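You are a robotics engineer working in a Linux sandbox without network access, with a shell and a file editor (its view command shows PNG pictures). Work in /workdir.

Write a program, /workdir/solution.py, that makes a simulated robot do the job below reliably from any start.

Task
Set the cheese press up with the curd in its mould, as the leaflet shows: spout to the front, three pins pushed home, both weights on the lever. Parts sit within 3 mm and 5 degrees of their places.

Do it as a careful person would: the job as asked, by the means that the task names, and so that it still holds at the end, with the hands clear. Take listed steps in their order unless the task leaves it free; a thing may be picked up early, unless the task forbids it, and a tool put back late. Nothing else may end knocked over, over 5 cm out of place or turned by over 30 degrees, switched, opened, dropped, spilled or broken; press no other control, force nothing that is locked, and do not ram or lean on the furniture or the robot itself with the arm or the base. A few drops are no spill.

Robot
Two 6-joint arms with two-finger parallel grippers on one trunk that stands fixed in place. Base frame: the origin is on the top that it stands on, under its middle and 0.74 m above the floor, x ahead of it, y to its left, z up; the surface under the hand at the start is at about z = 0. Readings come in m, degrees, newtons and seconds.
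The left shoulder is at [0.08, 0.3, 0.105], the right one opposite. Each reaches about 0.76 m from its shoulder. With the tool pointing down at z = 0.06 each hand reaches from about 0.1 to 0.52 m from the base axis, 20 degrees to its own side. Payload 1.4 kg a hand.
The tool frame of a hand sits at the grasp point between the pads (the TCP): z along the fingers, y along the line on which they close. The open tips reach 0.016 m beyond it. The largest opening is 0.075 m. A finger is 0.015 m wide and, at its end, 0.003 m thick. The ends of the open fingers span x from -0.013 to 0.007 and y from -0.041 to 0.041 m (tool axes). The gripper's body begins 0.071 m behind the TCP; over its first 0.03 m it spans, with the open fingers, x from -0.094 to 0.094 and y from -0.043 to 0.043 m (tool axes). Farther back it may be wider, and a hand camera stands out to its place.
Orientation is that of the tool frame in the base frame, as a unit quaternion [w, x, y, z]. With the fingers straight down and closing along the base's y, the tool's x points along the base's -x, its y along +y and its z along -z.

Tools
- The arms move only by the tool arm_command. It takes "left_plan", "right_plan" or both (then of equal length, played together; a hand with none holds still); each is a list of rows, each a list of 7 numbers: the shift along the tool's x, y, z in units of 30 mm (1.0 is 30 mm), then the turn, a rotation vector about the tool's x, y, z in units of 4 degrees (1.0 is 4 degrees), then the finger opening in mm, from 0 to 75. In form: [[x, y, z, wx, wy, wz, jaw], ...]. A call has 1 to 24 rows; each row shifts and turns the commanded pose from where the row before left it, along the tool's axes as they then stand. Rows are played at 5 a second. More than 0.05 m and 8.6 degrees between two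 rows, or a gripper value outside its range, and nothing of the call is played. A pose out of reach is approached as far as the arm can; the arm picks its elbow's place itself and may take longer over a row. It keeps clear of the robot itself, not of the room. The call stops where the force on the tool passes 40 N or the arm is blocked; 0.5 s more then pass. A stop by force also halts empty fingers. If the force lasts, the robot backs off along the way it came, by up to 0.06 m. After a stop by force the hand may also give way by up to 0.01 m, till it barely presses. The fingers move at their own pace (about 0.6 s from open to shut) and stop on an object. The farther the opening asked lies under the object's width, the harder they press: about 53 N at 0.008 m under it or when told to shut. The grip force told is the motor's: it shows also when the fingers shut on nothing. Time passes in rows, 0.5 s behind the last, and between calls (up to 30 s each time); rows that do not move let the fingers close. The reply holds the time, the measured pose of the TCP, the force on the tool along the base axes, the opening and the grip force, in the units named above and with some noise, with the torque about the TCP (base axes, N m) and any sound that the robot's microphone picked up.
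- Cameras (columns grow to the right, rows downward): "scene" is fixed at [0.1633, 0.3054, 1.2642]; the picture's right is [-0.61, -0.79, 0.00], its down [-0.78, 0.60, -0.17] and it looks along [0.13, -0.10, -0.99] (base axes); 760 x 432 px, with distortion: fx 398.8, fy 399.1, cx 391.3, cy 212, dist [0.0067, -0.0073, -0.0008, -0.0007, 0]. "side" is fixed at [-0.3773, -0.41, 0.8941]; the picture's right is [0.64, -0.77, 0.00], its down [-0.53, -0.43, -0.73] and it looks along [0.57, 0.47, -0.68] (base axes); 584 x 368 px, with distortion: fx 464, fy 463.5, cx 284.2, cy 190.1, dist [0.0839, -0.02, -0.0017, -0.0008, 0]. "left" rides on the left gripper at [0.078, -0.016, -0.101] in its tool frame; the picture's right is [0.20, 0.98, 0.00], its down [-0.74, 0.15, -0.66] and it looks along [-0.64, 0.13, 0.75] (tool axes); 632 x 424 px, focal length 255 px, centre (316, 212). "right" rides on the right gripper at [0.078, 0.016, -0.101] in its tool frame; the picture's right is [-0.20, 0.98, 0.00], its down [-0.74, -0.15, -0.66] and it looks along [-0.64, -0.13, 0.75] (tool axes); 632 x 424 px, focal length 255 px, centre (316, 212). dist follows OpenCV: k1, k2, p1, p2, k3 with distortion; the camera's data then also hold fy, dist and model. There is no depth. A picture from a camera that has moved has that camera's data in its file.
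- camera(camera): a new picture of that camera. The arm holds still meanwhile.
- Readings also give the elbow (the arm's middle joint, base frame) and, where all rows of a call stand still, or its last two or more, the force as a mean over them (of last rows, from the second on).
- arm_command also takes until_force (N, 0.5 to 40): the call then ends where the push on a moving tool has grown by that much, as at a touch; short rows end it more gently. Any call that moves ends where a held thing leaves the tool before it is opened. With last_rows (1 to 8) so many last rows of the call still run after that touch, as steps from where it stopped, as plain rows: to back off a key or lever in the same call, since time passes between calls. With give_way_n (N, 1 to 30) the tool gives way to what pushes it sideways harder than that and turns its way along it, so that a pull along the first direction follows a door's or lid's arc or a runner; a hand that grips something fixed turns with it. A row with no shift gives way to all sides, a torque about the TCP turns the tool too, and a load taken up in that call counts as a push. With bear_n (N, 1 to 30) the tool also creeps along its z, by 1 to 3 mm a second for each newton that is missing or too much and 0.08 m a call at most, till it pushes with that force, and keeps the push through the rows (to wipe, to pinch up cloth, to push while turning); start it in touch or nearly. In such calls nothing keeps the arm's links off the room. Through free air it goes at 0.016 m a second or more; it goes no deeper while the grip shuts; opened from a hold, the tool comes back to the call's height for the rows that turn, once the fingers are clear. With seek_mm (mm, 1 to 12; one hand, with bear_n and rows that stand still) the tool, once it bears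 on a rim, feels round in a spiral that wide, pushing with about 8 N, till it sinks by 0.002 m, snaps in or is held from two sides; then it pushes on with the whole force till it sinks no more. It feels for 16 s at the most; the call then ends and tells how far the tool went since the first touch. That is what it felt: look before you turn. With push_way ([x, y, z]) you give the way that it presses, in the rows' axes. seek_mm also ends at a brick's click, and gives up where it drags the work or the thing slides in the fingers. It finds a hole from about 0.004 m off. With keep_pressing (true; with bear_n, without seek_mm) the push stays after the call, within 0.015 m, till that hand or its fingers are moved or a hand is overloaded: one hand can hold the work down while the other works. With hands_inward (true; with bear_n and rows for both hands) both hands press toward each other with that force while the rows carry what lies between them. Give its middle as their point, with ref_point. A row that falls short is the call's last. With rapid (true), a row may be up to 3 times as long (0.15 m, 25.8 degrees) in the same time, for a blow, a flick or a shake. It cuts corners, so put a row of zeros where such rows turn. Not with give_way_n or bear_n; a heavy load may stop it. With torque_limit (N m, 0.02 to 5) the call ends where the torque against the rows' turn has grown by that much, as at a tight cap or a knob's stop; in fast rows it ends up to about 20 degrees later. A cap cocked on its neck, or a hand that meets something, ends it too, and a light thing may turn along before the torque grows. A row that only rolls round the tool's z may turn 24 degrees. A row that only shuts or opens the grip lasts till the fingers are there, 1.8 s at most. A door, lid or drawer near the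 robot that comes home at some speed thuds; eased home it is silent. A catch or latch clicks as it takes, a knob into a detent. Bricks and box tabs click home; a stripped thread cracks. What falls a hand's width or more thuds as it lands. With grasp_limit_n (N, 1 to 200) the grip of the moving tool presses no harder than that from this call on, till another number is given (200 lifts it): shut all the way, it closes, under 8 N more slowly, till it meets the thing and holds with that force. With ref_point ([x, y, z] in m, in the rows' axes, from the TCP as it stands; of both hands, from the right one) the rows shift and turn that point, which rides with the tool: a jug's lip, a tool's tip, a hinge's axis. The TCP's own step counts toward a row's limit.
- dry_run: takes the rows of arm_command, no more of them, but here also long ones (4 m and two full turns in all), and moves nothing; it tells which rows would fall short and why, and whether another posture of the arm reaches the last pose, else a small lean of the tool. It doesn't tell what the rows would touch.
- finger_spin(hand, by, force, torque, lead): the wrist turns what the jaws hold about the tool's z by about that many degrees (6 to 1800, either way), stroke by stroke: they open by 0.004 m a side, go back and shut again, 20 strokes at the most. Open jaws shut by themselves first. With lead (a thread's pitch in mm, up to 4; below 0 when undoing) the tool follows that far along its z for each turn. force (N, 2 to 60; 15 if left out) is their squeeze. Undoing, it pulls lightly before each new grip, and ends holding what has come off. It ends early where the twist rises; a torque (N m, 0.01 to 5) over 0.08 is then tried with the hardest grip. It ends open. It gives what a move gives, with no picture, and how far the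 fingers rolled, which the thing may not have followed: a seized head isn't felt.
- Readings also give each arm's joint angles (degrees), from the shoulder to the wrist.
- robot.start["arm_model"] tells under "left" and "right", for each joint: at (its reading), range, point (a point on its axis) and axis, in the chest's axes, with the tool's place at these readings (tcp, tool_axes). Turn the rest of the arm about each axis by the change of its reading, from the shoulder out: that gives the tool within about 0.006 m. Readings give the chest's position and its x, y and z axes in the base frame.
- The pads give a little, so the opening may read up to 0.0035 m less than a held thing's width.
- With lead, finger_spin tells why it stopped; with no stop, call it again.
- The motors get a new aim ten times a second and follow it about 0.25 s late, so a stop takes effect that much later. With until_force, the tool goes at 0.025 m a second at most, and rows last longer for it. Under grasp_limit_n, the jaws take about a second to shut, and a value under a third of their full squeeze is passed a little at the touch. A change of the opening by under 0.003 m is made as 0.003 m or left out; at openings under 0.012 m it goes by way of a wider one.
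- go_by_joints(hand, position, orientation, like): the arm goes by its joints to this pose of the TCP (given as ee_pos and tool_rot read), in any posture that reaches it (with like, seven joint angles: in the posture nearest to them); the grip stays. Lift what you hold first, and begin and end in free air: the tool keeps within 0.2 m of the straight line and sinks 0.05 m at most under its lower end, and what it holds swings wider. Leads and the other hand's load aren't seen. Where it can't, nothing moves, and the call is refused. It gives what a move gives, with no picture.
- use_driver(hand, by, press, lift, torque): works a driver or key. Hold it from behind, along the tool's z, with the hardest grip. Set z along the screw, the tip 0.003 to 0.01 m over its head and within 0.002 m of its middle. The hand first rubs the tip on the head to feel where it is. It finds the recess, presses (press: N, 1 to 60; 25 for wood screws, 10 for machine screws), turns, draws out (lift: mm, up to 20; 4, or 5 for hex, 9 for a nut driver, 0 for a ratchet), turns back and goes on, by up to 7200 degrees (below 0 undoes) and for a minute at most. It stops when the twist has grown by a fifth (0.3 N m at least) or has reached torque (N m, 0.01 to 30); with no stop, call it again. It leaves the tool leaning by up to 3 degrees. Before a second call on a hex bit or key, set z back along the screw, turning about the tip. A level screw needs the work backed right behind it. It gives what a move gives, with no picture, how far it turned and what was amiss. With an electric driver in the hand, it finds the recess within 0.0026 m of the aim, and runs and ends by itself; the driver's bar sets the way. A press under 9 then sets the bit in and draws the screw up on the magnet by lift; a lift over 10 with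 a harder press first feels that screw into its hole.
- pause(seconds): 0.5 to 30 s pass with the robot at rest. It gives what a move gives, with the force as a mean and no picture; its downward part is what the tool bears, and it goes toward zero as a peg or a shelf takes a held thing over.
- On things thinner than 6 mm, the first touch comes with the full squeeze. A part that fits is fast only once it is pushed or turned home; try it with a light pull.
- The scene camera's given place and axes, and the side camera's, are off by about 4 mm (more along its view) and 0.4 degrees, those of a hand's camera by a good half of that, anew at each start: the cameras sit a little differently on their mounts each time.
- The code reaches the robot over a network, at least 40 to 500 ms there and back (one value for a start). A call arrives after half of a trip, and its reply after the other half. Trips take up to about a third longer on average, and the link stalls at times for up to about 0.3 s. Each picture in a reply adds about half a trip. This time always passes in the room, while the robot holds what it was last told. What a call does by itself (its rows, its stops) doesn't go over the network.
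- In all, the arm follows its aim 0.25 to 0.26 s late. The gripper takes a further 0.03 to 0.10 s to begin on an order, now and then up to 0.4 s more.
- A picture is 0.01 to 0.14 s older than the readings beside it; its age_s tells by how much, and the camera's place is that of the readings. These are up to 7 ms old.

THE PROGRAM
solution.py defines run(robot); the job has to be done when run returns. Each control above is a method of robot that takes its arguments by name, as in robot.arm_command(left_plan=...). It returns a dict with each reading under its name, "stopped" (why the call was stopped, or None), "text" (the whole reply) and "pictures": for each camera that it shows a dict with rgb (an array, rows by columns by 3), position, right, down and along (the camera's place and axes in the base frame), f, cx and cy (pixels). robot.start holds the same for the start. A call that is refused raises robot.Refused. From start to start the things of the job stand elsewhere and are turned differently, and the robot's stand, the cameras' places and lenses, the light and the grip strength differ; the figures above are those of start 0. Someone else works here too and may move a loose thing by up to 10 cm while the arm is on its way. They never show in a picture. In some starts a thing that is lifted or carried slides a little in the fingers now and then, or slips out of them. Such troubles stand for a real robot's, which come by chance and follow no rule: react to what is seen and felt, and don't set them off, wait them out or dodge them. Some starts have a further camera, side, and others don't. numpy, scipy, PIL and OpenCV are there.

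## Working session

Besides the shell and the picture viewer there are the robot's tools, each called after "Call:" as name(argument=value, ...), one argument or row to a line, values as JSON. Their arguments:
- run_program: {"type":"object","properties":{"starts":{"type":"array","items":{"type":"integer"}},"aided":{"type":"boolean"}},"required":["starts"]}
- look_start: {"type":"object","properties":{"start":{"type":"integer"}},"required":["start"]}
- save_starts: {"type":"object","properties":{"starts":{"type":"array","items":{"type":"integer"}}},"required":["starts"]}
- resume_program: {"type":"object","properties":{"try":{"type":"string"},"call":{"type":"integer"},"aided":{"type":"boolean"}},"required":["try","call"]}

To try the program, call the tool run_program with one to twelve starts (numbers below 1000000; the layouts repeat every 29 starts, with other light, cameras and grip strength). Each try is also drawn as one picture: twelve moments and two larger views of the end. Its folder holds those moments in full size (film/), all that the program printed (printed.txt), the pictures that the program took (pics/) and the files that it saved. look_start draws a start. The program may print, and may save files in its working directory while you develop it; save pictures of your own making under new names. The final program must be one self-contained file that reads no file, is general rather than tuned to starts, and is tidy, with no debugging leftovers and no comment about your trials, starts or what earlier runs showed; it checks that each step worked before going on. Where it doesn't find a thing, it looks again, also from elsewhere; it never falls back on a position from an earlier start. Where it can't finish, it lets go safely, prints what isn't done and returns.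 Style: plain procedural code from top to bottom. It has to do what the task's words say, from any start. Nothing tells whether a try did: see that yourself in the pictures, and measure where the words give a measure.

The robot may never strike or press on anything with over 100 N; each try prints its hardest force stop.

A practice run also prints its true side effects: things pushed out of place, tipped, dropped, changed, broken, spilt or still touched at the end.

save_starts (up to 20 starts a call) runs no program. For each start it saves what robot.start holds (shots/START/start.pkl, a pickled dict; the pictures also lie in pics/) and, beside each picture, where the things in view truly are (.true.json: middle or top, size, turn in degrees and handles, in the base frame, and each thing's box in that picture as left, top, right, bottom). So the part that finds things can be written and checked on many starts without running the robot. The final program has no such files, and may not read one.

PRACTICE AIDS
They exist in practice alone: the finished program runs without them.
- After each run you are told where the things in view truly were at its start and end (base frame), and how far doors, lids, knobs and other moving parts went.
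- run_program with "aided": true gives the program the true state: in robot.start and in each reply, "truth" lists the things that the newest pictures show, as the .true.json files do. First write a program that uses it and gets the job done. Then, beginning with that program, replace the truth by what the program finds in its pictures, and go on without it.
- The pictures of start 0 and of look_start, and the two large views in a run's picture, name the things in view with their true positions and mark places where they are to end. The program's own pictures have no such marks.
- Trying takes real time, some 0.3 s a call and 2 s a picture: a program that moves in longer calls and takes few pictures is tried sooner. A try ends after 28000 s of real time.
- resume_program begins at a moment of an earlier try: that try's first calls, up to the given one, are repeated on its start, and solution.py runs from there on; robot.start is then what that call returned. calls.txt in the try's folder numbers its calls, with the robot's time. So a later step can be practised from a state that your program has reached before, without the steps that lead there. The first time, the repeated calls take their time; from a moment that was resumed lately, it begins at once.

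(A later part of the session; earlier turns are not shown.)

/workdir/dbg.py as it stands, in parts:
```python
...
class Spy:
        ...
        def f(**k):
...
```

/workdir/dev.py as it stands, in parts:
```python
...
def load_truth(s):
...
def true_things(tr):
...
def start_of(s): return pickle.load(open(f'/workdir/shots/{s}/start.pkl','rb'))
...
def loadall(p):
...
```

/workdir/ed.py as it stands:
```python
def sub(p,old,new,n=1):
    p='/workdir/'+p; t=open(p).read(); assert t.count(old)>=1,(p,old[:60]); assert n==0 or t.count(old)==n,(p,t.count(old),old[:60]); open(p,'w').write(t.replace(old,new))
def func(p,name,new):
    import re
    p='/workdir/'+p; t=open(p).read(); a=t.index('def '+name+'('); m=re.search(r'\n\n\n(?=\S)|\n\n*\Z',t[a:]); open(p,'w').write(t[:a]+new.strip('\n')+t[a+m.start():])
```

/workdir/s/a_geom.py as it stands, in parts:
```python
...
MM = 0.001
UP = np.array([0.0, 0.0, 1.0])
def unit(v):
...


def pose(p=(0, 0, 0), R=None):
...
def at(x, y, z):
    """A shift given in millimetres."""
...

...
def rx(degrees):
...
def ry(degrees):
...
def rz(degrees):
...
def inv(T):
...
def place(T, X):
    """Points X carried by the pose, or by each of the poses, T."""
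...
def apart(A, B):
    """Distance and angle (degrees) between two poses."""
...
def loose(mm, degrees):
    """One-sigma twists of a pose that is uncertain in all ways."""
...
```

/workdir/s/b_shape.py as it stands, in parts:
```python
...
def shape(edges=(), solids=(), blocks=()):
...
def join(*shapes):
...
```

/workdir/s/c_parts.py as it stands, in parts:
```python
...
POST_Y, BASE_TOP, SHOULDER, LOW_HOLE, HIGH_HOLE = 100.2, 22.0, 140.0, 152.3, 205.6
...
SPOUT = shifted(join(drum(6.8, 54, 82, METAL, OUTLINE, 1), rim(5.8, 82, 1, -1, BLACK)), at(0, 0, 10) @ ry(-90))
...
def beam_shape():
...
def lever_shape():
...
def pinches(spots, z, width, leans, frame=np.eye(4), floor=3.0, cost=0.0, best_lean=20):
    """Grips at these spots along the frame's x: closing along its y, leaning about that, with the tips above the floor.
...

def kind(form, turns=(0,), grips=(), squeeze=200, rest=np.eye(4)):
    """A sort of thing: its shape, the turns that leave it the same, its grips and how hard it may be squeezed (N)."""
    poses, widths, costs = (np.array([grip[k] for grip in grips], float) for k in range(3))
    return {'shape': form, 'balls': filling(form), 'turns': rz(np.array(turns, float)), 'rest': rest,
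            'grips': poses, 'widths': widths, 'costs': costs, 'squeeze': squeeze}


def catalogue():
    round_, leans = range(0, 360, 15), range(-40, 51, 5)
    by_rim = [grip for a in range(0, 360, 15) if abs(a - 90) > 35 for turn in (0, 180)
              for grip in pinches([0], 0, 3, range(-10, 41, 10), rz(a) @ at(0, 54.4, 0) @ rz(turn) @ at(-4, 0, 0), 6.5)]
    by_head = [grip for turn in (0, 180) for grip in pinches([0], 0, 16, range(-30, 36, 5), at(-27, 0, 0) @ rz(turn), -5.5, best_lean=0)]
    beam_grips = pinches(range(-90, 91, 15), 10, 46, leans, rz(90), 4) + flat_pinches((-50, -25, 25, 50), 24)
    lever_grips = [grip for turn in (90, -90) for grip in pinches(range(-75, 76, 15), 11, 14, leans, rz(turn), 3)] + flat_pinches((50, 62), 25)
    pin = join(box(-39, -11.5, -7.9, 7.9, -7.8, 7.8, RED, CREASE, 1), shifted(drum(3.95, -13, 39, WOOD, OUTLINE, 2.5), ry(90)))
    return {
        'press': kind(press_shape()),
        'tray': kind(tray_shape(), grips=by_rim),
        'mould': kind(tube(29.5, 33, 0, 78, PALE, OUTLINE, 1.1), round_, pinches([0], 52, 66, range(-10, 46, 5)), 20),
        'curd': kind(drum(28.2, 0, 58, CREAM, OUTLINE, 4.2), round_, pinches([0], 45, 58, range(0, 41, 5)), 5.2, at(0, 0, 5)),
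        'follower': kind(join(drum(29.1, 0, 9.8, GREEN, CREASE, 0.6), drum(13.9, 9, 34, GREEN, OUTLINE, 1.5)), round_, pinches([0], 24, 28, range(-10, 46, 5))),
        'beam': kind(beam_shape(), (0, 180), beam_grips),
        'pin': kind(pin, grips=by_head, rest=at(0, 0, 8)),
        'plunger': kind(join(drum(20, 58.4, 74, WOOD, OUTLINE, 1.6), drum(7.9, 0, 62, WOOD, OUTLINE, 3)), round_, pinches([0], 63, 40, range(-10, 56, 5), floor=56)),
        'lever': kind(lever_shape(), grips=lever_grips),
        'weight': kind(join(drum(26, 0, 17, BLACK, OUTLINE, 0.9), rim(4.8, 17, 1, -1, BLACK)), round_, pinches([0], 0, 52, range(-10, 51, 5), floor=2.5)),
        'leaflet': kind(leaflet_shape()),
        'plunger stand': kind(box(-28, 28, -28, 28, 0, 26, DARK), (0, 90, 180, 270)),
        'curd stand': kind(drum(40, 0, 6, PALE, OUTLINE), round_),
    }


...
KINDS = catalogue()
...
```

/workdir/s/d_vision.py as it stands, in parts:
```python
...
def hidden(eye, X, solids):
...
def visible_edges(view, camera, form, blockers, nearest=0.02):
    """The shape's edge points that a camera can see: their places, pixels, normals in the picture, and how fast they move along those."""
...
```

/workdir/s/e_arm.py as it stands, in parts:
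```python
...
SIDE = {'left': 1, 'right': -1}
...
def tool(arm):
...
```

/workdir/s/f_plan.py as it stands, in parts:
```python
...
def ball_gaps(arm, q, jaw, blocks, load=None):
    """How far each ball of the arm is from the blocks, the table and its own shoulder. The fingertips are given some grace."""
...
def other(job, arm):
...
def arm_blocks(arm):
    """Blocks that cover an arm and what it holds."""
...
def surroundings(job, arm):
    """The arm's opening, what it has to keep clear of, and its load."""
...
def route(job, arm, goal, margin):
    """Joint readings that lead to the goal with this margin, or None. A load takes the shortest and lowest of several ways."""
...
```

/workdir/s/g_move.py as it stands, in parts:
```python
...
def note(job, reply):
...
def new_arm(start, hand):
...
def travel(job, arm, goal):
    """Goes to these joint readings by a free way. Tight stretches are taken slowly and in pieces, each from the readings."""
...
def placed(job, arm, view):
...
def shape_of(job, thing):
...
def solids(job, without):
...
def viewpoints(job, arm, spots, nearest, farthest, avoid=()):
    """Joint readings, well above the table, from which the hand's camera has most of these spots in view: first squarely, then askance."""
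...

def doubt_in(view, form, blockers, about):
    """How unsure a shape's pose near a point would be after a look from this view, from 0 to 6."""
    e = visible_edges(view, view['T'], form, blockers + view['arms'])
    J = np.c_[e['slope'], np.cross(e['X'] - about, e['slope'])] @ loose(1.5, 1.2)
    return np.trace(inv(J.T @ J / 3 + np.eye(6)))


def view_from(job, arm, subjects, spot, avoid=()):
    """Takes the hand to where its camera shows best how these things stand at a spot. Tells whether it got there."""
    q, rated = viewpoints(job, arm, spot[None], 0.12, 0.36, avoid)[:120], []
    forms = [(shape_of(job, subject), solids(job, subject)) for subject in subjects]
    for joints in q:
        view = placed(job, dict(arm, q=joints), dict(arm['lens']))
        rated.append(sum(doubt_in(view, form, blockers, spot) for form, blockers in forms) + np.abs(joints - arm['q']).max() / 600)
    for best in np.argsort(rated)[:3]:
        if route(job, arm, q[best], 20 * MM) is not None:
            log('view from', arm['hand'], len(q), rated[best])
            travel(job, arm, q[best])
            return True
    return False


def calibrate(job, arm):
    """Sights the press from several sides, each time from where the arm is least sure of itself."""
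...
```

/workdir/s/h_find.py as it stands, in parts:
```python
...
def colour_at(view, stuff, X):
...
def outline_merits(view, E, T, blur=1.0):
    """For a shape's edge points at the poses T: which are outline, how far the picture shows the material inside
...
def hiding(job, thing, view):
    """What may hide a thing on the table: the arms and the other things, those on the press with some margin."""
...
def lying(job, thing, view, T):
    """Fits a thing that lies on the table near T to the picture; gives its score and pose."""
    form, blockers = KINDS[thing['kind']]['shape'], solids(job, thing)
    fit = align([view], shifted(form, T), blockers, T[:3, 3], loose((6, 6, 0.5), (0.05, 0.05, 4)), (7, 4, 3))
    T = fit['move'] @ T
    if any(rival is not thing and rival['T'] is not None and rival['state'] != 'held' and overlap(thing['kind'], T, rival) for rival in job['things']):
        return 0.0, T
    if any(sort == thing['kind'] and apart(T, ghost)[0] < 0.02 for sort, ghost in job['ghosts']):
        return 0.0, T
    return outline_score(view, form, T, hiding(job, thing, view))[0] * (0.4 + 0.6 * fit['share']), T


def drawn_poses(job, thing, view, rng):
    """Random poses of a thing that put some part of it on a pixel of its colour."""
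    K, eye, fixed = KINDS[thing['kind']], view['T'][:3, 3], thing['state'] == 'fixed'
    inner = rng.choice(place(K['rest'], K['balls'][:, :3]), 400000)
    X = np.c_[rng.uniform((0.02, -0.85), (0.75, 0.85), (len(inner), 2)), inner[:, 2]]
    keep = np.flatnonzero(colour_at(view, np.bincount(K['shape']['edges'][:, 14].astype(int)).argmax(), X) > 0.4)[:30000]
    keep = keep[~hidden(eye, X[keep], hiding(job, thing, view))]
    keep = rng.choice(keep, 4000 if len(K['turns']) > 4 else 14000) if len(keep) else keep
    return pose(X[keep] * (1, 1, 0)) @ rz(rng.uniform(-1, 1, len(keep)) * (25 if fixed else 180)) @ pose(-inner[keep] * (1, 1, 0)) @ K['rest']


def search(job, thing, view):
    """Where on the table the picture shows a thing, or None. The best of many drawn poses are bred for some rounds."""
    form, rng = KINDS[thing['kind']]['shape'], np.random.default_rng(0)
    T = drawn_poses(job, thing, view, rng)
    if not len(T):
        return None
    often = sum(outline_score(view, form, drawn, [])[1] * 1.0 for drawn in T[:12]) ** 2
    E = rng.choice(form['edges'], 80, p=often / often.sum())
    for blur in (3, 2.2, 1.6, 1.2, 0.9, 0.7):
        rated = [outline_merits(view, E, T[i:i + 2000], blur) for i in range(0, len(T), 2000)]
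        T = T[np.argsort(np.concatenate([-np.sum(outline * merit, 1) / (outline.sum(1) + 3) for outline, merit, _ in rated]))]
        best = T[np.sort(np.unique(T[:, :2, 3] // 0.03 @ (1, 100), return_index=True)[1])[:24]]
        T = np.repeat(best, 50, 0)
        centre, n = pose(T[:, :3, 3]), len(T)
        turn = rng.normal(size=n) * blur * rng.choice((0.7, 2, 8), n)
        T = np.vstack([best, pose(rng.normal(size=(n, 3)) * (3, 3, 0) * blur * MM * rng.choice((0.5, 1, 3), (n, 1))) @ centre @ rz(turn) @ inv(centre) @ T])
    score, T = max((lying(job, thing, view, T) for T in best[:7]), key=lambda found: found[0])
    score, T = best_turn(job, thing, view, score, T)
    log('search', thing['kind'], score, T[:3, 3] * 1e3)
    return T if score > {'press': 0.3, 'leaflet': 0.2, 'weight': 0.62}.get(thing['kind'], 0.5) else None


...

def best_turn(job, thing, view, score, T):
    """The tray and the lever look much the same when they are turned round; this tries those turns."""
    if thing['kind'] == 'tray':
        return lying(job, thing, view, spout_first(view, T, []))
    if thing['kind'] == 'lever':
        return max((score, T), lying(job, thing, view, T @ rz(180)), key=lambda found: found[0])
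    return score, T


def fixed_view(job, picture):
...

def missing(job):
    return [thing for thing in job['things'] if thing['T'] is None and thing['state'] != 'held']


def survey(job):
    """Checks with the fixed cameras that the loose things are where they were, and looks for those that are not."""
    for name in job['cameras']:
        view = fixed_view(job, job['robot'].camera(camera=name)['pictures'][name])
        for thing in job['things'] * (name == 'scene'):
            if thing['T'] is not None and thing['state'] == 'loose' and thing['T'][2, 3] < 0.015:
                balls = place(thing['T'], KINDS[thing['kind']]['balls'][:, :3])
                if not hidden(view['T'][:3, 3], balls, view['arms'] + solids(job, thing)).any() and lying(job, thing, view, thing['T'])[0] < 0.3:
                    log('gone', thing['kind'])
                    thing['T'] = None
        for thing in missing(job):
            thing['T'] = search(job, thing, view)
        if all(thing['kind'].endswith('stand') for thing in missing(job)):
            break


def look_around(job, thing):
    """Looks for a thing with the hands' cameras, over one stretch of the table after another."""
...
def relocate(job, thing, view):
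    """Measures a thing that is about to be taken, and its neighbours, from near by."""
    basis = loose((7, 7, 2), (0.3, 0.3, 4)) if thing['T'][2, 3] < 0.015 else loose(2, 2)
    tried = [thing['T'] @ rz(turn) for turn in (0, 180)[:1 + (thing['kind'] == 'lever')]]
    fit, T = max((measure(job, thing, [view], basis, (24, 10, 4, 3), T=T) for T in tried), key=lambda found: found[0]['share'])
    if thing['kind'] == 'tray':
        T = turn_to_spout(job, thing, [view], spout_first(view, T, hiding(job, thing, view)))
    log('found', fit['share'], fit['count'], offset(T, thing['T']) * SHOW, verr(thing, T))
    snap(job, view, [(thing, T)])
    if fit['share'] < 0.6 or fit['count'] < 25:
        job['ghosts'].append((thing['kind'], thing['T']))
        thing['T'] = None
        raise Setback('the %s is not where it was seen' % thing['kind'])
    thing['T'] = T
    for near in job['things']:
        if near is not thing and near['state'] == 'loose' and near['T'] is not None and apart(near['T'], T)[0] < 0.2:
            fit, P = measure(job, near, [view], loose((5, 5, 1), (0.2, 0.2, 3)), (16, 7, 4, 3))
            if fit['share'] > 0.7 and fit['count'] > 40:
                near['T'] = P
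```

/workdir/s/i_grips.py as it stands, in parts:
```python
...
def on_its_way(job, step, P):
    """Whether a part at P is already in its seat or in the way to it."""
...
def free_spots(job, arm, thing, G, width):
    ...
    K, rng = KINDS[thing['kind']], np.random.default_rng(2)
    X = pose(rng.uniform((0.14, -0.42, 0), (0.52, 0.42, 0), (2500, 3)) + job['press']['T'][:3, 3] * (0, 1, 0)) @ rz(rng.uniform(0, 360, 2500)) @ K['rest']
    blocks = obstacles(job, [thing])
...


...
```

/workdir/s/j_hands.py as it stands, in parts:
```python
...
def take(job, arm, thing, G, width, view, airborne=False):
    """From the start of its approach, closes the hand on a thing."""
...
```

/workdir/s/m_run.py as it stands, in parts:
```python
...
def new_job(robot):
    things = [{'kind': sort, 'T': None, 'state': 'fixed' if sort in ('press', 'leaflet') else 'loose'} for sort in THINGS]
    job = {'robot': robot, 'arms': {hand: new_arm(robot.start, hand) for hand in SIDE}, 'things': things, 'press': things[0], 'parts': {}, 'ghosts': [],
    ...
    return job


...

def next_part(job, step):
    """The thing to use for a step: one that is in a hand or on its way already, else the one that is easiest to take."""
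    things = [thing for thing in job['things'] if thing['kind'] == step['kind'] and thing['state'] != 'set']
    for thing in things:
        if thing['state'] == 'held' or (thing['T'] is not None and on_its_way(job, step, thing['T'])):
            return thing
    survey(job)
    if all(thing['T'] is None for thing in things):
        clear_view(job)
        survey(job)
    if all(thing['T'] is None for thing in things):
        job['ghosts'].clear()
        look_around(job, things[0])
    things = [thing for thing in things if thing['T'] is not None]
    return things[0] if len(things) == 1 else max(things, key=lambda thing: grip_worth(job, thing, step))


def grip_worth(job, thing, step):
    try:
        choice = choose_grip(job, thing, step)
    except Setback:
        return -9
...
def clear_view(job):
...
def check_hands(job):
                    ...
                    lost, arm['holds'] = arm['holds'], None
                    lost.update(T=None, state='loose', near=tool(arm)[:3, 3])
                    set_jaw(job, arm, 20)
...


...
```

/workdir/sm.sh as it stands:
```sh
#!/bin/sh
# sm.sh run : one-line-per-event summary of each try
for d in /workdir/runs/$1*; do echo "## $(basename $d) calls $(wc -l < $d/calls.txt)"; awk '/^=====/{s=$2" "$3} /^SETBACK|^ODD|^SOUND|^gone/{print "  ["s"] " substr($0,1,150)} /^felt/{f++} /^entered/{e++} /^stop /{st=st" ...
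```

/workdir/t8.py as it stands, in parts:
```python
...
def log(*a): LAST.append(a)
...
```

```bash
cd /workdir; export OMP_NUM_THREADS=1; cat > /tmp/e.py <<'F'
from ed import *
sub('s/c_parts.py',"""squeeze=200, rest=np.eye(4)):
    \"\"\"A sort of thing: its shape, the turns that leave it the same, its grips and how hard it may be squeezed (N).\"\"\"""","""squeeze=200, rests=(np.eye(4),)):
    \"\"\"A sort of thing: its shape, the turns that leave it the same, its grips, how hard it may be squeezed (N) and how it can lie.\"\"\"""")
sub('s/c_parts.py',"'rest': rest,","'rests': rests,")
sub('s/c_parts.py',"round_, pinches([0], 52, 66, range(-10, 46, 5)), 20),","round_, pinches([0], 52, 66, [*range(-10, 46, 5), *steep]), 20, (upright, at(-39, 0, 33) @ ry(90))),")
sub('s/c_parts.py',"round_, pinches([0], 45, 58, range(0, 41, 5)), 5.2, at(0, 0, 5)),","round_, pinches([0], 45, 58, [*range(0, 41, 5), *steep]), 5.2,\n                     (upright, at(0, 0, 6), at(-29, 0, 28.2) @ ry(90))),")
sub('s/c_parts.py',"kind(beam_shape(), (0, 180), beam_grips),","kind(beam_shape(), (0, 180), beam_grips, rests=(upright, at(-12, 0, 23) @ ry(90))),")
sub('s/c_parts.py',"rest=at(0, 0, 8)),","rests=(at(0, 0, 8),)),")
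sub('s/c_parts.py',"round_, pinches([0], 63, 40, range(-10, 56, 5), floor=56)),","round_,\n                        pinches([0], 63, 40, [*range(-10, 50, 5), *steep, 70, 80, -70, -80], floor=56), rests=(upright, at(-40, 0, 7.3) @ ry(77.7))),")
sub('s/c_parts.py',"kind(lever_shape(), grips=lever_grips),","kind(lever_shape(), grips=lever_grips, rests=(upright, *[at(-13 * s, 0, 9.6) @ rx(-1.1) @ ry(90 * s) for s in (1, -1)])),")
sub('s/c_parts.py',"    round_, leans = range(0, 360, 15), range(-40, 51, 5)\n","    round_, leans, steep, upright = range(0, 360, 15), range(-40, 51, 5), (-60, -50, -40, 50, 60), np.eye(4)\n")
sub('s/i_grips.py',"@ K['rest']","@ K['rests'][0]")
func('s/h_find.py','drawn_poses','''
def drawn_poses(job, thing, rest, view, rng):
    """Random poses of a thing, on the table or the press's base, that put some part of it on a pixel of its colour."""
    K, eye, fixed = KINDS[thing['kind']], view['T'][:3, 3], thing['state'] == 'fixed'
    inner = rng.choice(place(rest, K['balls'][:, :3]), 400000)
    ground = np.c_[rng.uniform((-0.05, -0.85), (0.78, 0.85), (len(inner), 2)), np.zeros(len(inner))]
    if 'near' in thing:
        ground[:, 2] = BASE_TOP * MM * (np.abs(place(inv(job['press']['T']), ground)[:, :2]) < (0.067, 0.14)).all(1)
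    X = ground + inner * UP
    keep = np.flatnonzero(colour_at(view, np.bincount(K['shape']['edges'][:, 14].astype(int)).argmax(), X) > 0.4)[:30000]
    keep = keep[~hidden(eye, X[keep], hiding(job, thing, view))]
    keep = rng.choice(keep, 4000 if len(K['turns']) > 4 and rest[2, 2] == 1 else 14000) if len(keep) else keep
    return pose(ground[keep]) @ rz(rng.uniform(-1, 1, len(keep)) * (25 if fixed else 180)) @ pose(-inner[keep] * (1, 1, 0)) @ rest
''')
sub('s/h_find.py','''def search(job, thing, view):
    """Where on the table the picture shows a thing, or None. The best of many drawn poses are bred for some rounds."""''','''def best_pose(job, thing, rest, view):
    """The score and pose with which a picture best shows a thing lying this way. The best of many drawn poses are bred for some rounds."""''')
sub('s/h_find.py',"""    T = drawn_poses(job, thing, view, rng)
    if not len(T):
        return None""","""    T = drawn_poses(job, thing, rest, view, rng)
    if not len(T):
        return 0.0, None""")
sub('s/h_find.py',"""    score, T = best_turn(job, thing, view, score, T)
    log('search', thing['kind'], score, T[:3, 3] * 1e3)
""",'''    return best_turn(job, thing, view, score, T)


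def search(job, thing, view):
    """Where the picture shows a thing, or None. It is taken to stand upright unless it shows better tipped over."""
    found = []
    for rest in KINDS[thing['kind']]['rests']:
        if rest[2, 2] == 1 or 'near' in thing or max(found, key=lambda f: f[0])[0] < 0.5:
            score, T = best_pose(job, thing, rest, view)
            found.append((score - 0.05 * (rest[2, 2] < 1), T))
    score, T = max(found, key=lambda f: f[0])
    log('search', thing['kind'], np.array([f[0] for f in found]) * 100, T[:3, 3] * 1e3 if score > 0 else '')
''')
sub('s/h_find.py',"return max((score, T), lying(job, thing, view, T @ rz(180)), key","return max((score, T), lying(job, thing, view, end_for_end(T)), key")
sub('s/h_find.py',"def best_turn(",'''def end_for_end(T):
    """The lever's pose with its two ends changed over."""
    return T @ rz(180) if T[2, 2] > 0.5 else T @ at(0, 0, 26) @ rx(180)


def best_turn(''')
sub('s/h_find.py',"""    tried = [thing['T'] @ rz(turn) for turn in (0, 180)[:1 + (thing['kind'] == 'lever')]]""","""    tried = [thing['T']] + [end_for_end(thing['T'])] * (thing['kind'] == 'lever' and on_table(thing))""")
sub('s/h_find.py',"""    basis = loose((7, 7, 2), (0.3, 0.3, 4)) if thing['T'][2, 3] < 0.015 else loose(2, 2)""","""    basis = loose((7, 7, 2), (3, 3, 4) if 'near' in thing else (0.3, 0.3, 4)) if on_table(thing) else loose(2, 2)""")
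sub('s/h_find.py',"""thing['state'] == 'loose' and thing['T'][2, 3] < 0.015:""","""thing['state'] == 'loose' and on_table(thing):""")
sub('s/h_find.py',"def missing(job):",'''def on_table(thing):
    """Whether a thing lies on the table or, after a fall, on the press's base."""
    balls = KINDS[thing['kind']]['balls']
    return bool((place(thing['T'], balls[:, :3])[:, 2] - balls[:, 3]).min() < (0.03 if 'near' in thing else 0.012))


def missing(job):''')
sub('s/h_find.py',"""apart(T, ghost)[0] < 0.02 for""","""apart(T, ghost)[0] < 0.02 and T[2, :3] @ ghost[2, :3] > 0.9 for""")
# watcher complements the own view
func('s/g_move.py','doubt_in','''
def insight(view, form, blockers, about):
    """What a look from this view would tell of a shape's pose near a point. Distance along the view is never seen well."""
    e = visible_edges(view, view['T'], form, blockers + view['arms'])
    J, ray = np.c_[e['slope'], np.cross(e['X'] - about, e['slope'])] @ loose(1.5, 1.2), np.r_[unit(about - view['T'][:3, 3]), 0, 0, 0]
    return inv(inv(J.T @ J / 3 + 1e-3 * np.eye(6)) + np.outer(ray, ray))
''')
func('s/g_move.py','view_from','''
def view_from(job, arm, subjects, spot, avoid=()):
    """Takes the hand to where its camera best adds to what the other one shows of these things at a spot. Tells whether it got there."""
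    q, rated, mate = viewpoints(job, arm, spot[None], 0.12, 0.4, avoid)[:120], [], other(job, arm)
    forms = [(shape_of(job, subject), solids(job, subject)) for subject in subjects]
    known = [np.eye(6) + 0.3 * insight(placed(job, mate, dict(mate['lens'])), *form, spot) * bool(mate['holds']) for form in forms]
    for joints in q:
        view = placed(job, dict(arm, q=joints), dict(arm['lens']))
        rated.append(sum(np.trace(inv(before + insight(view, *form, spot))) for form, before in zip(forms, known)) + np.abs(joints - arm['q']).max() / 600)
    for best in np.argsort(rated)[:4]:
        if route(job, arm, q[best], 20 * MM) is not None:
            log('view from', arm['hand'], len(q), rated[best])
            travel(job, arm, q[best])
            return True
    return False
''')
F
PYTHONPATH=. python3 /tmp/e.py; grep -n "'rest'\]" s/*.py; cat t8.py | head -40
```

```text
exec(open('dev.py').read())
LAST=[]
def log(*a): LAST.append(a)
ORDER=['press','leaflet','tray','beam','lever','follower','weight','weight','pin','pin','pin','mould','curd','plunger','plunger stand']
for s in map(int,sys.argv[1:]):
    st=start_of(s); job={'ghosts':[],'arms':{h:new_arm(st,h) for h in SIDE},'things':[{'kind':k,'T':None,'state':'fixed' if k in('press','leaflet') else 'loose'} for k in ORDER]}; note(job,st)
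    v=make_view(st['pictures']['scene']); v['arms']=[p for a in job['arms'].values() for p in arm_solids(a)]
    tr=true_things(load_truth(s))+[{'kind':'press','T':pose((.358,YP[s%29],0))}]; out=f'{s}:'; t0=time.time(); used=[]
    for th in job['things']:
        LAST.clear(); th['T']=T=search(job,th,v); sc=LAST[-1][2] if LAST else 0; c=[t for t in tr if t['kind']==th['kind']]
        if T is None: out+=f' {th["kind"][:4]}-NONE({sc:.1f},hid{max(hidden(v["T"][:3,3],place(t["T"],KINDS[th["kind"]]["balls"][:,:3]),v["arms"]).mean() for t in c):.1f})'; continue
        d,a=min((apart(T@R,t['T']) for t in c for R in KINDS[th['kind']]['turns']),key=lambda e:e[0]*1e3+e[1]*.3); a*=len(KINDS[th['kind']]['turns'])<5
        out+=f' {th["kind"][:4]}-BAD({sc:.2f},{d*1e3:.0f},{a:.0f})' if d>0.022 or a>10 else f' {sc*10:.0f}'
    print(out,f'{time.time()-t0:.0f}s',flush=True)
```

```bash
cd /workdir; export OMP_NUM_THREADS=1; sed -i 's/at(-40, 0, 7.3)/at(-40, 0, 7.1)/' s/c_parts.py; sed -i 's/sc=LAST\[-1\]\[2\] if/sc=LAST[-1][2].max()\/100 if/' t8.py; (python3 t8.py $(seq 0 2 24) > o1.txt 2>&1 &  python3 t8.py $(seq 1 2 25) > o2.txt 2>&1; wait); cat o1.txt o2.txt | awk '{o=$1; for(i=2;i<=NF;i++) if($i~/BAD|NONE|rror/||i==NF) o=o" "$i; print o}' | tr '\n' ';'
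```

```text
Traceback last):;File <module>;LAST.clear(); t['kind']==th['kind']];~~~~~~^^^^^^^^^^;File search;score, view);~~~~~~~~~^^^^^^^^^^^^^^^^^^^^^^^^;File best_pose;T rng);File drawn_poses;keep view))];~~~~~~^^^^^^^^^^^^^^^^^^;File hiding;high part)['solids']];~~~^^^^^^^^^;KeyError: 'parts';Traceback last):;File <module>;LAST.clear(); t['kind']==th['kind']];~~~~~~^^^^^^^^^^;File search;score, view);~~~~~~~~~^^^^^^^^^^^^^^^^^^^^^^^^;File best_pose;T rng);File drawn_poses;keep view))];~~~~~~^^^^^^^^^^^^^^^^^^;File hiding;high part)['solids']];~~~^^^^^^^^^;KeyError: 'parts';
```

```bash
cd /workdir; export OMP_NUM_THREADS=1; sed -i "s/job={'ghosts':\[\],/job={'ghosts':[],'parts':{},/" t8.py; (python3 t8.py $(seq 0 2 24) > o1.txt 2>&1 &  python3 t8.py $(seq 1 2 25) > o2.txt 2>&1; wait); cat o1.txt o2.txt | awk '{o=$1; for(i=2;i<=NF;i++) if($i~/BAD|NONE|rror/||i==NF) o=o" "$i; print o}' | tr '\n' ';'
```

```text
0: 29s;2: weig-NONE(0.3,hid1.0) 20s;4: curd-NONE(0.5,hid0.7) plun-NONE(0.0,hid0.0) 23s;6: curd-NONE(0.2,hid1.0) 22s;8: weig-BAD(0.63,311,0) weig-NONE(0.3,hid1.0) 20s;10: curd-NONE(0.5,hid0.0) plun-BAD(0.59,326,0) 22s;12: 20s;14: tray-NONE(0.1,hid0.9) leve-NONE(0.0,hid0.5) pin-NONE(0.0,hid1.0) plun-BAD(0.62,377,0) 22s;16: curd-NONE(0.5,hid0.5) plun-NONE(0.5,hid0.0) 21s;18: tray-BAD(0.57,16,35) leve-NONE(0.3,hid0.0) weig-NONE(0.3,hid0.8) curd-NONE(0.3,hid0.9) 24s;20: pres-NONE(0.1,hid0.4) moul-BAD(0.62,187,0) 21s;22: 20s;24: pres-BAD(0.89,97,0) beam-NONE(0.3,hid0.8) weig-BAD(0.62,570,0) moul-BAD(0.61,312,0) curd-NONE(0.4,hid0.0) plun-BAD(0.66,319,0) 25s;1: beam-NONE(0.3,hid0.1) 31s;3: 21s;5: moul-NONE(0.4,hid1.0) plun-NONE(0.4,hid1.0) 23s;7: moul-NONE(0.3,hid1.0) 23s;9: curd-NONE(0.1,hid1.0) 23s;11: beam-NONE(0.2,hid0.5) pin-NONE(0.2,hid1.0) pin-NONE(0.2,hid1.0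) 21s;13: weig-NONE(0.4,hid0.6) curd-NONE(0.1,hid1.0) 20s;15: tray-BAD(0.63,9,78) curd-NONE(0.3,hid1.0) 20s;17: curd-NONE(0.3,hid0.7) 24s;19: tray-NONE(0.5,hid0.7) leve-NONE(0.2,hid0.5) weig-NONE(0.3,hid1.0) weig-NONE(0.3,hid1.0) plun-NONE(0.4,hid0.0) plun-NONE(0.4,hid0.0) 23s;21: pin-NONE(0.0,hid1.0) plun-NONE(0.5,hid0.0) 23s;23: plun-BAD(0.51,496,1) 21s;25: tray-BAD(0.66,5,85) 18s;
```

```bash
cd /workdir; export OMP_NUM_THREADS=1; cat > /tmp/a.py <<'F'
exec(open('dev.py').read())
o=[]
for s in range(49):
    st=start_of(s); job={'ghosts':[],'parts':{},'arms':{h:new_arm(st,h) for h in SIDE},'things':[{'kind':'tray','T':None,'state':'loose'}]}; note(job,st)
    v=fixed_view(job,st['pictures']['scene']); c=[t for t in true_things(load_truth(s)) if t['kind']=='tray']
    if not c: continue
    T=c[0]['T']; hid=hidden(v['T'][:3,3],place(T,SPOUT['edges'][:,:3]),v['arms']).mean()
    if hidden(v['T'][:3,3],place(T,KINDS['tray']['balls'][:,:3]),v['arms']).mean()>0.1: continue
    T=max((lying(job,job['things'][0],v,at(a,b,0)@T) for a in(-8,0,8) for b in (-8,0,8)),key=lambda f:f[0])[1]
    tried = T @ rz(np.arange(0, 360, 4.0)); outline, merit, _ = outline_merits(v, SPOUT['edges'], tried)
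    sc=(merit*outline).sum(1)/outline.sum(1); k=np.argmax(sc); far=np.abs((np.arange(90)-k+45)%90-45)>4
    o.append('%d:%d %.2f/%.2f h%.1f'%(s,(k*4+180)%360-180,sc[k],sc[far].max(),hid))
print(' | '.join(o))
F
python3 /tmp/a.py
```

```text
0:0 0.63/0.07 h0.0 | 1:0 0.62/0.13 h0.0 | 2:0 0.60/0.06 h0.0 | 4:0 0.55/0.06 h0.0 | 5:0 0.63/0.05 h0.0 | 7:0 0.60/0.05 h0.0 | 10:0 0.64/0.07 h0.0 | 11:-4 0.54/0.11 h0.0 | 12:0 0.66/0.05 h0.0 | 17:0 0.59/0.07 h0.0 | 20:0 0.65/0.05 h0.0 | 22:0 0.52/0.05 h0.0 | 23:0 0.58/0.06 h0.0 | 24:0 0.64/0.07 h0.0 | 27:0 0.60/0.07 h0.0 | 31:0 0.64/0.06 h0.0 | 34:0 0.67/0.07 h0.0 | 36:0 0.50/0.06 h0.0 | 38:0 0.66/0.05 h0.0 | 39:0 0.66/0.06 h0.0 | 41:0 0.64/0.06 h0.0 | 46:0 0.42/0.11 h0.0 | 47:0 0.57/0.07 h0.0
```

```bash
cd /workdir; export OMP_NUM_THREADS=1; cat > /tmp/e.py <<'F'
from ed import *
sub('s/h_find.py',"if rest[2, 2] == 1 or 'near' in thing or max(found, key=lambda f: f[0])[0] < 0.5:","if rest[2, 2] == 1 or thing['upset']:")
sub('s/h_find.py',"It is taken to stand upright unless it shows better tipped over.","One that may have been upset is also sought tipped over.")
sub('s/h_find.py',"'near' in thing","thing['upset']",0)
sub('s/m_run.py',"'T': None, 'state': 'fixed'","'T': None, 'upset': False, 'state': 'fixed'")
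sub('s/m_run.py',"lost.update(T=None, state='loose', near=tool(arm)[:3, 3])","lost.update(T=None, state='loose', upset=True, near=tool(arm)[:3, 3])")
func('s/m_run.py','next_part','''
def next_part(job, step):
    """The thing to use for a step: one that is in a hand or on its way already, else the one that is easiest to take."""
    things = [thing for thing in job['things'] if thing['kind'] == step['kind'] and thing['state'] != 'set']
    for thing in things:
        if thing['state'] == 'held' or (thing['T'] is not None and on_its_way(job, step, thing['T'])):
            return thing
    for effort in range(4):
        if effort == 1 or any(thing['upset'] and thing['T'] is None for thing in things):
            clear_view(job)
        if effort == 2:
            job['ghosts'].clear()
            things[0]['upset'] = True
        if effort == 3:
            look_around(job, things[0])
        else:
            survey(job)
        found = [thing for thing in things if thing['T'] is not None]
        if found:
            return found[0] if len(found) == 1 else max(found, key=lambda thing: grip_worth(job, thing, step))
''')
sub('t8.py',"'T':None,","'T':None,'upset':False,")
F
PYTHONPATH=. python3 /tmp/e.py; ./mk.sh
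```

```text
(no output)
```

Call:
run_program(
  starts=[1,2,7,17,14,6],
  aided=true,
)

```text
start 1: the program ran to its end; ended at 1379 s after 717 calls; force stops 0; side effects: none; picture: runs/031_start1/film.png
truly, at the start (base frame, m): steel whey tray middle [0.434, 0.236, 0.009], turned 60.0 degrees; white cheese mould middle [0.291, 0.057, 0.039], turned -179.0 degrees; fresh curd middle [0.394, 0.018, 0.035], turned 99.0 degrees; green follower middle [0.129, 0.084, 0.017], turned 2.0 degrees; oak cross beam middle [0.219, -0.392, 0.012], turned -112.0 degrees; red press pin middle [0.45, -0.337, 0.008], turned -65.0 degrees; red press pin middle [0.376, -0.418, 0.008], turned -91.0 degrees; red press pin middle [0.362, -0.471, 0.008], turned -112.0 degrees; beech plunger middle [0.13, -0.181, 0.037], turned -64.0 degrees; ash lever middle [0.552, -0.372, 0.028], turned -76.0 degrees; iron press weight middle [0.376, -0.629, 0.009], turned -91.0 degrees; iron press weight middle [0.355, -0.551, 0.009], turned 87.0 degrees; curd stand middle [0.412, 0.044, 0.003], turned -93.0 degrees; cheese press leaflet middle [0.642, 0.106, 0.133], turned -91.0 degrees; plunger stand middle [0.233, -0.165, 0.013], turned -90.0 degrees
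truly, at the end (base frame, m): steel whey tray middle [0.346, -0.183, 0.031], turned -81.0 degrees; white cheese mould middle [0.359, -0.182, 0.065], turned 153.0 degrees; green follower middle [0.358, -0.181, 0.101], turned -48.0 degrees; oak cross beam middle [0.358, -0.18, 0.152], turned 90.0 degrees; red press pin middle [0.334, -0.036, 0.03], turned -19.0 degrees; red press pin middle [0.346, -0.28, 0.152], turned -90.0 degrees; red press pin middle [0.346, -0.08, 0.152], turned -90.0 degrees; beech plunger middle [0.359, -0.179, 0.155], turned -60.0 degrees; ash lever middle [0.359, -0.188, 0.219], turned -90.0 degrees; iron press weight middle [0.376, -0.629, 0.009], turned -91.0 degrees; iron press weight middle [0.355, -0.551, 0.009], turned 87.0 degrees
lever pin, try 1: the lever pin is not in its seat
lever pin, try 2: no grip on the pin
lever pin, try 3: no grip on the pin
lever pin, try 4: no grip on the pin
lever pin, try 5: no grip on the pin
lever pin, try 6: no grip on the pin
lever pin, try 7: no grip on the pin
Stopped: the lever pin could not be set.
Not done: lever pin, first weight, second weight.

start 2: the program ran to its end; ended at 598 s after 312 calls; force stops 0; side effects: none; picture: runs/031_start2/film.png
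truly, at the start (base frame, m): steel whey tray middle [0.298, 0.083, 0.009], turned -80.0 degrees; white cheese mould middle [0.198, -0.152, 0.039], turned -109.0 degrees; fresh curd middle [0.411, -0.068, 0.035], turned -93.0 degrees; green follower middle [0.047, -0.116, 0.017], turned -179.0 degrees; oak cross beam middle [0.25, -0.468, 0.012], turned -91.0 degrees; red press pin middle [0.415, -0.48, 0.008], turned -62.0 degrees; red press pin middle [0.354, -0.535, 0.008], turned -88.0 degrees; red press pin middle [0.425, -0.588, 0.008], turned -73.0 degrees; beech plunger middle [0.181, -0.435, 0.037], turned -28.0 degrees; ash lever middle [0.543, -0.541, 0.028], turned -92.0 degrees; iron press weight middle [0.174, -0.634, 0.009], turned -122.0 degrees; iron press weight middle [0.32, -0.665, 0.009], turned 0.0 degrees; plunger stand middle [0.233, -0.265, 0.013], turned -90.0 degrees; cheese press leaflet middle [0.621, 0.005, 0.133], turned -100.0 degrees; curd stand middle [0.411, -0.068, 0.003], turned -93.0 degrees
truly, at the end (base frame, m): steel whey tray middle [0.345, -0.28, 0.031], turned -89.0 degrees; white cheese mould middle [0.358, -0.28, 0.065], turned -147.0 degrees; fresh curd middle [0.357, -0.28, 0.055], turned -117.0 degrees; green follower middle [0.047, -0.116, 0.017], turned -179.0 degrees; oak cross beam middle [0.25, -0.468, 0.012], turned -91.0 degrees; red press pin middle [0.415, -0.48, 0.008], turned -62.0 degrees; red press pin middle [0.354, -0.535, 0.008], turned -88.0 degrees; red press pin middle [0.425, -0.588, 0.008], turned -73.0 degrees; beech plunger middle [0.181, -0.435, 0.037], turned -28.0 degrees; ash lever middle [0.543, -0.541, 0.028], turned -92.0 degrees; iron press weight middle [0.174, -0.634, 0.009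], turned -122.0 degrees; iron press weight middle [0.32, -0.665, 0.009], turned 0.0 degrees
tray, try 1: no free way for the right arm
tray, try 2: no free way for the right arm
The mould has come out of its seat.
follower, try 1: no grip on the follower
follower, try 2: no grip on the follower
follower, try 3: no grip on the follower
follower, try 4: no grip on the follower
follower, try 5: no grip on the follower
follower, try 6: no grip on the follower
follower, try 7: no grip on the follower
Stopped: the follower could not be set.
Not done: follower, beam, left pin, right pin, plunger, lever, lever pin, first weight, second weight.

start 7: the program ran to its end; ended at 1324 s after 834 calls; force stops 0; side effects: none; picture: runs/031_start7/film.png
truly, at the start (base frame, m): steel whey tray middle [0.309, 0.581, 0.009], turned -3.0 degrees; white cheese mould middle [0.211, 0.293, 0.039], turned -117.0 degrees; fresh curd middle [0.386, 0.41, 0.035], turned -106.0 degrees; green follower middle [0.5, 0.23, 0.017], turned -130.0 degrees; oak cross beam middle [0.539, -0.072, 0.012], turned 101.0 degrees; red press pin middle [0.356, -0.016, 0.008], turned -67.0 degrees; red press pin middle [0.372, -0.082, 0.008], turned -108.0 degrees; red press pin middle [0.254, -0.077, 0.008], turned -114.0 degrees; beech plunger middle [0.21, 0.011, 0.037], turned -43.0 degrees; ash lever middle [0.461, -0.137, 0.028], turned -89.0 degrees; iron press weight middle [0.198, -0.168, 0.009], turned -97.0 degrees; iron press weight middle [0.396, -0.247, 0.009], turned -81.0 degrees; curd stand middle [0.386, 0.41, 0.003], turned -106.0 degrees; plunger stand middle [0.233, 0.185, 0.013], turned -90.0 degrees; cheese press leaflet middle [0.61, 0.523,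 0.133], turned -80.0 degrees
truly, at the end (base frame, m): steel whey tray middle [0.344, 0.17, 0.031], turned -90.0 degrees; white cheese mould middle [0.357, 0.171, 0.065], turned -172.0 degrees; green follower middle [0.356, 0.172, 0.101], turned -103.0 degrees; oak cross beam middle [0.358, 0.17, 0.152], turned 90.0 degrees; red press pin middle [0.346, 0.27, 0.152], turned -89.0 degrees; red press pin middle [0.355, 0.27, 0.206], turned -90.0 degrees; red press pin middle [0.346, 0.07, 0.152], turned -90.0 degrees; beech plunger middle [0.359, 0.169, 0.154], turned -92.0 degrees; ash lever middle [0.358, 0.155, 0.218], turned -90.0 degrees; iron press weight middle [0.359, 0.035, 0.212], turned -63.0 degrees; iron press weight middle [0.359, 0.035, 0.229], turned -30.0 degrees; separator disc middle [0.163, -0.826, 0.013], turned -90.0 degrees; separator disc middle [0.255, -0.826, 0.013], turned -90.0 degrees; separator disc middle [0.163, -0.919, 0.013], turned -90.0 degrees
plunger, try 1: the plunger is not where it was seen
plunger, try 2: the plunger is not where it was seen
lever, try 1: the right arm was stopped: stopped in row 8 (right hand): the held thing left the tool; the commanded pose is now the measured one
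The cheese press is set up.

start 17: the program ran to its end; ended at 548 s after 299 calls; force stops 0; side effects: none; picture: runs/031_start17/film.png
truly, at the start (base frame, m): steel whey tray middle [0.322, 0.504, 0.009], turned 80.0 degrees; white cheese mould middle [0.243, 0.291, 0.039], turned 96.0 degrees; fresh curd middle [0.382, 0.294, 0.035], turned -81.0 degrees; green follower middle [0.166, 0.177, 0.017], turned -111.0 degrees; oak cross beam middle [0.154, -0.109, 0.012], turned 76.0 degrees; red press pin middle [0.406, -0.109, 0.008], turned -62.0 degrees; red press pin middle [0.375, -0.19, 0.008], turned -91.0 degrees; red press pin middle [0.268, -0.184, 0.008], turned -75.0 degrees; beech plunger middle [0.542, 0.045, 0.037], turned 61.0 degrees; ash lever middle [0.511, -0.181, 0.028], turned -106.0 degrees; iron press weight middle [0.28, -0.303, 0.009], turned -92.0 degrees; iron press weight middle [0.376, -0.338, 0.009], turned -75.0 degrees; curd stand middle [0.382, 0.294, 0.003], turned -81.0 degrees; cheese press leaflet middle [0.607, 0.465, 0.133], turned -83.0 degrees; plunger stand middle [0.233, 0.085, 0.013], turned -90.0 degrees
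truly, at the end (base frame, m): steel whey tray middle [0.345, 0.071, 0.031], turned -90.0 degrees; white cheese mould middle [0.358, 0.071, 0.065], turned 53.0 degrees; fresh curd middle [0.359, 0.072, 0.055], turned -123.0 degrees; green follower middle [0.358, 0.071, 0.101], turned -139.0 degrees; oak cross beam middle [0.154, -0.109, 0.012], turned 76.0 degrees; red press pin middle [0.406, -0.109, 0.008], turned -62.0 degrees; red press pin middle [0.375, -0.19, 0.008], turned -91.0 degrees; red press pin middle [0.268, -0.184, 0.008], turned -75.0 degrees; beech plunger middle [0.542, 0.045, 0.037], turned 61.0 degrees; ash lever middle [0.511, -0.181, 0.028], turned -106.0 degrees; iron press weight middle [0.28, -0.303, 0.009], turned -92.0 degrees; iron press weight middle [0.376, -0.338, 0.009], turned -75.0 degrees; separator disc middle [0.163, -0.926, 0.013], turned -90.0 degrees
beam, try 1: the fingers met something on the way to the beam
beam, try 2: the fingers met something on the way to the beam
beam, try 3: the fingers met something on the way to the beam
beam, try 4: the fingers met something on the way to the beam
beam, try 5: the fingers met something on the way to the beam
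beam, try 6: the fingers met something on the way to the beam
beam, try 7: the fingers met something on the way to the beam
Stopped: the beam could not be set.
Not done: beam, left pin, right pin, plunger, lever, lever pin, first weight, second weight.

start 14: the program ran to its end; ended at 1184 s after 791 calls; force stops 0; side effects: none; picture: runs/031_start14/film.png
truly, at the start (base frame, m): steel whey tray middle [0.355, 0.364, 0.009], turned 21.0 degrees; white cheese mould middle [0.219, 0.182, 0.039], turned -59.0 degrees; fresh curd middle [0.359, 0.14, 0.035], turned -59.0 degrees; green follower middle [0.223, -0.198, 0.017], turned 130.0 degrees; oak cross beam middle [0.281, -0.596, 0.012], turned -152.0 degrees; red press pin middle [0.317, -0.264, 0.008], turned -92.0 degrees; red press pin middle [0.239, -0.313, 0.008], turned -101.0 degrees; red press pin middle [0.385, -0.319, 0.008], turned -64.0 degrees; beech plunger middle [0.447, -0.17, 0.037], turned -84.0 degrees; ash lever middle [0.515, -0.36, 0.028], turned 75.0 degrees; iron press weight middle [0.243, -0.452, 0.009], turned -112.0 degrees; iron press weight middle [0.343, -0.45, 0.009], turned 42.0 degrees; curd stand middle [0.371, 0.135, 0.003], turned -60.0 degrees; cheese press leaflet middle [0.621, 0.211, 0.133], turned -88.0 degrees; plunger stand middle [0.233, -0.065, 0.013], turned -90.0 degrees
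truly, at the end (base frame, m): steel whey tray middle [0.345, -0.081, 0.031], turned -90.0 degrees; white cheese mould middle [0.358, -0.08, 0.065], turned -96.0 degrees; fresh curd middle [0.36, -0.08, 0.055], turned -96.0 degrees; green follower middle [0.358, -0.081, 0.101], turned 153.0 degrees; oak cross beam middle [0.358, -0.081, 0.152], turned -90.0 degrees; red press pin middle [0.346, -0.18, 0.152], turned -90.0 degrees; red press pin middle [0.355, 0.02, 0.206], turned -90.0 degrees; red press pin middle [0.346, 0.02, 0.152], turned -90.0 degrees; beech plunger middle [0.358, -0.081, 0.154], turned -143.0 degrees; ash lever middle [0.358, -0.095, 0.218], turned -90.0 degrees; iron press weight middle [0.359, -0.216, 0.229], turned -54.0 degrees; iron press weight middle [0.359, -0.216, 0.212], turned 103.0 degrees
The cheese press is set up.

start 6: the program ran to its end; ended at 257 s after 105 calls; force stops 0; side effects: none; picture: runs/031_start6/film.png
truly, at the start (base frame, m): steel whey tray middle [0.306, 0.528, 0.009], turned 126.0 degrees; white cheese mould middle [0.167, 0.243, 0.039], turned -120.0 degrees; fresh curd middle [0.414, 0.341, 0.035], turned -68.0 degrees; green follower middle [0.52, 0.081, 0.017], turned 1.0 degrees; oak cross beam middle [0.171, -0.139, 0.012], turned -105.0 degrees; red press pin middle [0.394, -0.092, 0.008], turned -98.0 degrees; red press pin middle [0.283, -0.062, 0.008], turned -78.0 degrees; red press pin middle [0.396, -0.05, 0.008], turned -93.0 degrees; beech plunger middle [0.129, 0.147, 0.037], turned -71.0 degrees; ash lever middle [0.57, -0.166, 0.028], turned -58.0 degrees; iron press weight middle [0.28, -0.256, 0.009], turned -88.0 degrees; iron press weight middle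 [0.386, -0.261, 0.009], turned -151.0 degrees; curd stand middle [0.432, 0.359, 0.003], turned -104.0 degrees; plunger stand middle [0.233, 0.135, 0.013], turned -90.0 degrees; cheese press leaflet middle [0.636, 0.461, 0.133], turned -83.0 degrees
truly, at the end (base frame, m): steel whey tray middle [0.345, 0.119, 0.031], turned -90.0 degrees; white cheese mould middle [0.167, 0.243, 0.039], turned -120.0 degrees; fresh curd middle [0.414, 0.341, 0.035], turned -68.0 degrees; green follower middle [0.52, 0.081, 0.017], turned 1.0 degrees; oak cross beam middle [0.171, -0.139, 0.012], turned -105.0 degrees; red press pin middle [0.394, -0.092, 0.008], turned -98.0 degrees; red press pin middle [0.283, -0.062, 0.008], turned -78.0 degrees; red press pin middle [0.396, -0.05, 0.008], turned -93.0 degrees; beech plunger middle [0.129, 0.147, 0.037], turned -71.0 degrees; ash lever middle [0.57, -0.166, 0.028], turned -58.0 degrees; iron press weight middle [0.28, -0.256, 0.009], turned -88.0 degrees; iron press weight middle [0.386, -0.261, 0.009], turned -151.0 degrees; separator disc middle [0.163, -0.876, 0.013], turned -90.0 degrees
mould, try 1: no free way for the right arm
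mould, try 2: no free way for the right arm
mould, try 3: no free way for the right arm
mould, try 4: no free way for the right arm
mould, try 5: no free way for the right arm
mould, try 6: no free way for the right arm
mould, try 7: no free way for the right arm
Stopped: the mould could not be set.
Not done: mould, curd, follower, beam, left pin, right pin, plunger, lever, lever pin, first weight, second weight.
```

```bash
cd /workdir; export OMP_NUM_THREADS=1; cat > rf.py <<'F'
# rf.py run : failed routes
exec(open('dev.py').read())
R=loadall(f'runs/{sys.argv[1]}/route.pkl'); seen=set()
for c,job,h,goal,p in R:
    if p is None and (h,tuple(goal.round(-1))) not in seen:
        seen.add((h,tuple(goal.round(-1))))
        arm=job['arms'][h]; ends=np.array([arm['q'],goal]); g=ball_gaps(arm,ends,*surroundings(job,arm)); g2=ball_gaps(arm,ends,75,arm_blocks(other(job,arm)))
        print(c,h,arm['q'].round(),goal.round(),'gap',(g.min(1)*1e3).round(),g.argmin(1)-g.shape[1],'arm',(g2.min(1)*1e3).round(),bool(arm['holds']),other(job,arm)['q'].round())
F
python3 rf.py 031_start6; python3 rf.py 031_start2; grep -h "ODD" runs/031_start17/log.txt | cut -c1-260 | head -3; grep -h -A12 "^ *[0-9]* *29[0-3]\b" runs/031_start17/calls.txt | head -0; python3 - <<'F'
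exec(open('dev.py').read())
K=loadall('runs/031_start17/k.pkl')
for k in [k for k in K if k[1]=='beam'][:9]: print(k[0],k[2],k[3],k[5].round(),k[6],k[8] and k[8][:60])
F
```

```text
90 right [ 67.  -3. 109.  38. 119.  85.] [ 78.  43.  50.  51.  80. -13.] gap [40. -8.] [-81 -69] arm [40. -8.] False [-110.  -10.  100.   60.   90.   -0.]
52 right [ 65.  16. 106.  19.  95.  10.] [ -4. -18. 138.  37.  55. -51.] gap [40.  8.] [-314  -73] arm [40. 40.] True [-110.  -10.   99.   61.   90.   -0.]
ODD call 252 left 40.29 0.55 [80.1 26.5 90.7 20.4 75.1 -19.5] left hand out of reach, approached as far as the arm can: row 2 (row 2: the arm would meet the robot's body; short by 0.006 m and 0.0 degrees) left joints allow a turn about the tool's z of: [0.0, -
ODD call 259 left 76.90 0.21 [80.0 26.2 91.2 20.3 75.0 -19.1] left hand out of reach, approached as far as the arm can: row 3 (row 3: the arm would meet the robot's body; short by 0.013 m and 0.0 degrees) left joints allow a turn about the tool's z of: [0.0, -
ODD call 266 left 111.22 0.41 [79.9 26.5 90.8 20.5 74.9 -19.2] left hand out of reach, approached as far as the arm can: row 3 (row 3: the arm would meet the robot's body; short by 0.013 m and 0.0 degrees) left joints allow a turn about the tool's z of: [0.0, 
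247 right 24 [-43.   4.  84.  63.  88.   2.] [2.2, -1.6, 2.1] None
248 right 15 [-110.  -10.  100.   60.   90.   -0.] [1.8, 1.8, -2.2] None
249 left 17 [ 80.  26.  89.  24.  74. -20.] [0.2, 0.3, 0.3] None
251 left 3 [ 80.  26.  89.  23.  75. -19.] [0.8, 0.7, 0.9] None
252 left 6 [ 80.  27.  91.  20.  75. -19.] [-0.1, 0.4, 1.5] None
253 left 3 [ 80.  25.  90.  22.  75. -19.] [-0.4, -0.4, -0.8] None
256 left 3 [ 80.  25.  90.  22.  75. -19.] [0.4, -0.2, -1.1] None
258 left 3 [ 80.  26.  88.  24.  75. -19.] [-0.4, 2.6, -1.5] None
259 left 6 [ 80.  26.  91.  20.  75. -19.] [-1.1, 1.3, 0.3] None
```

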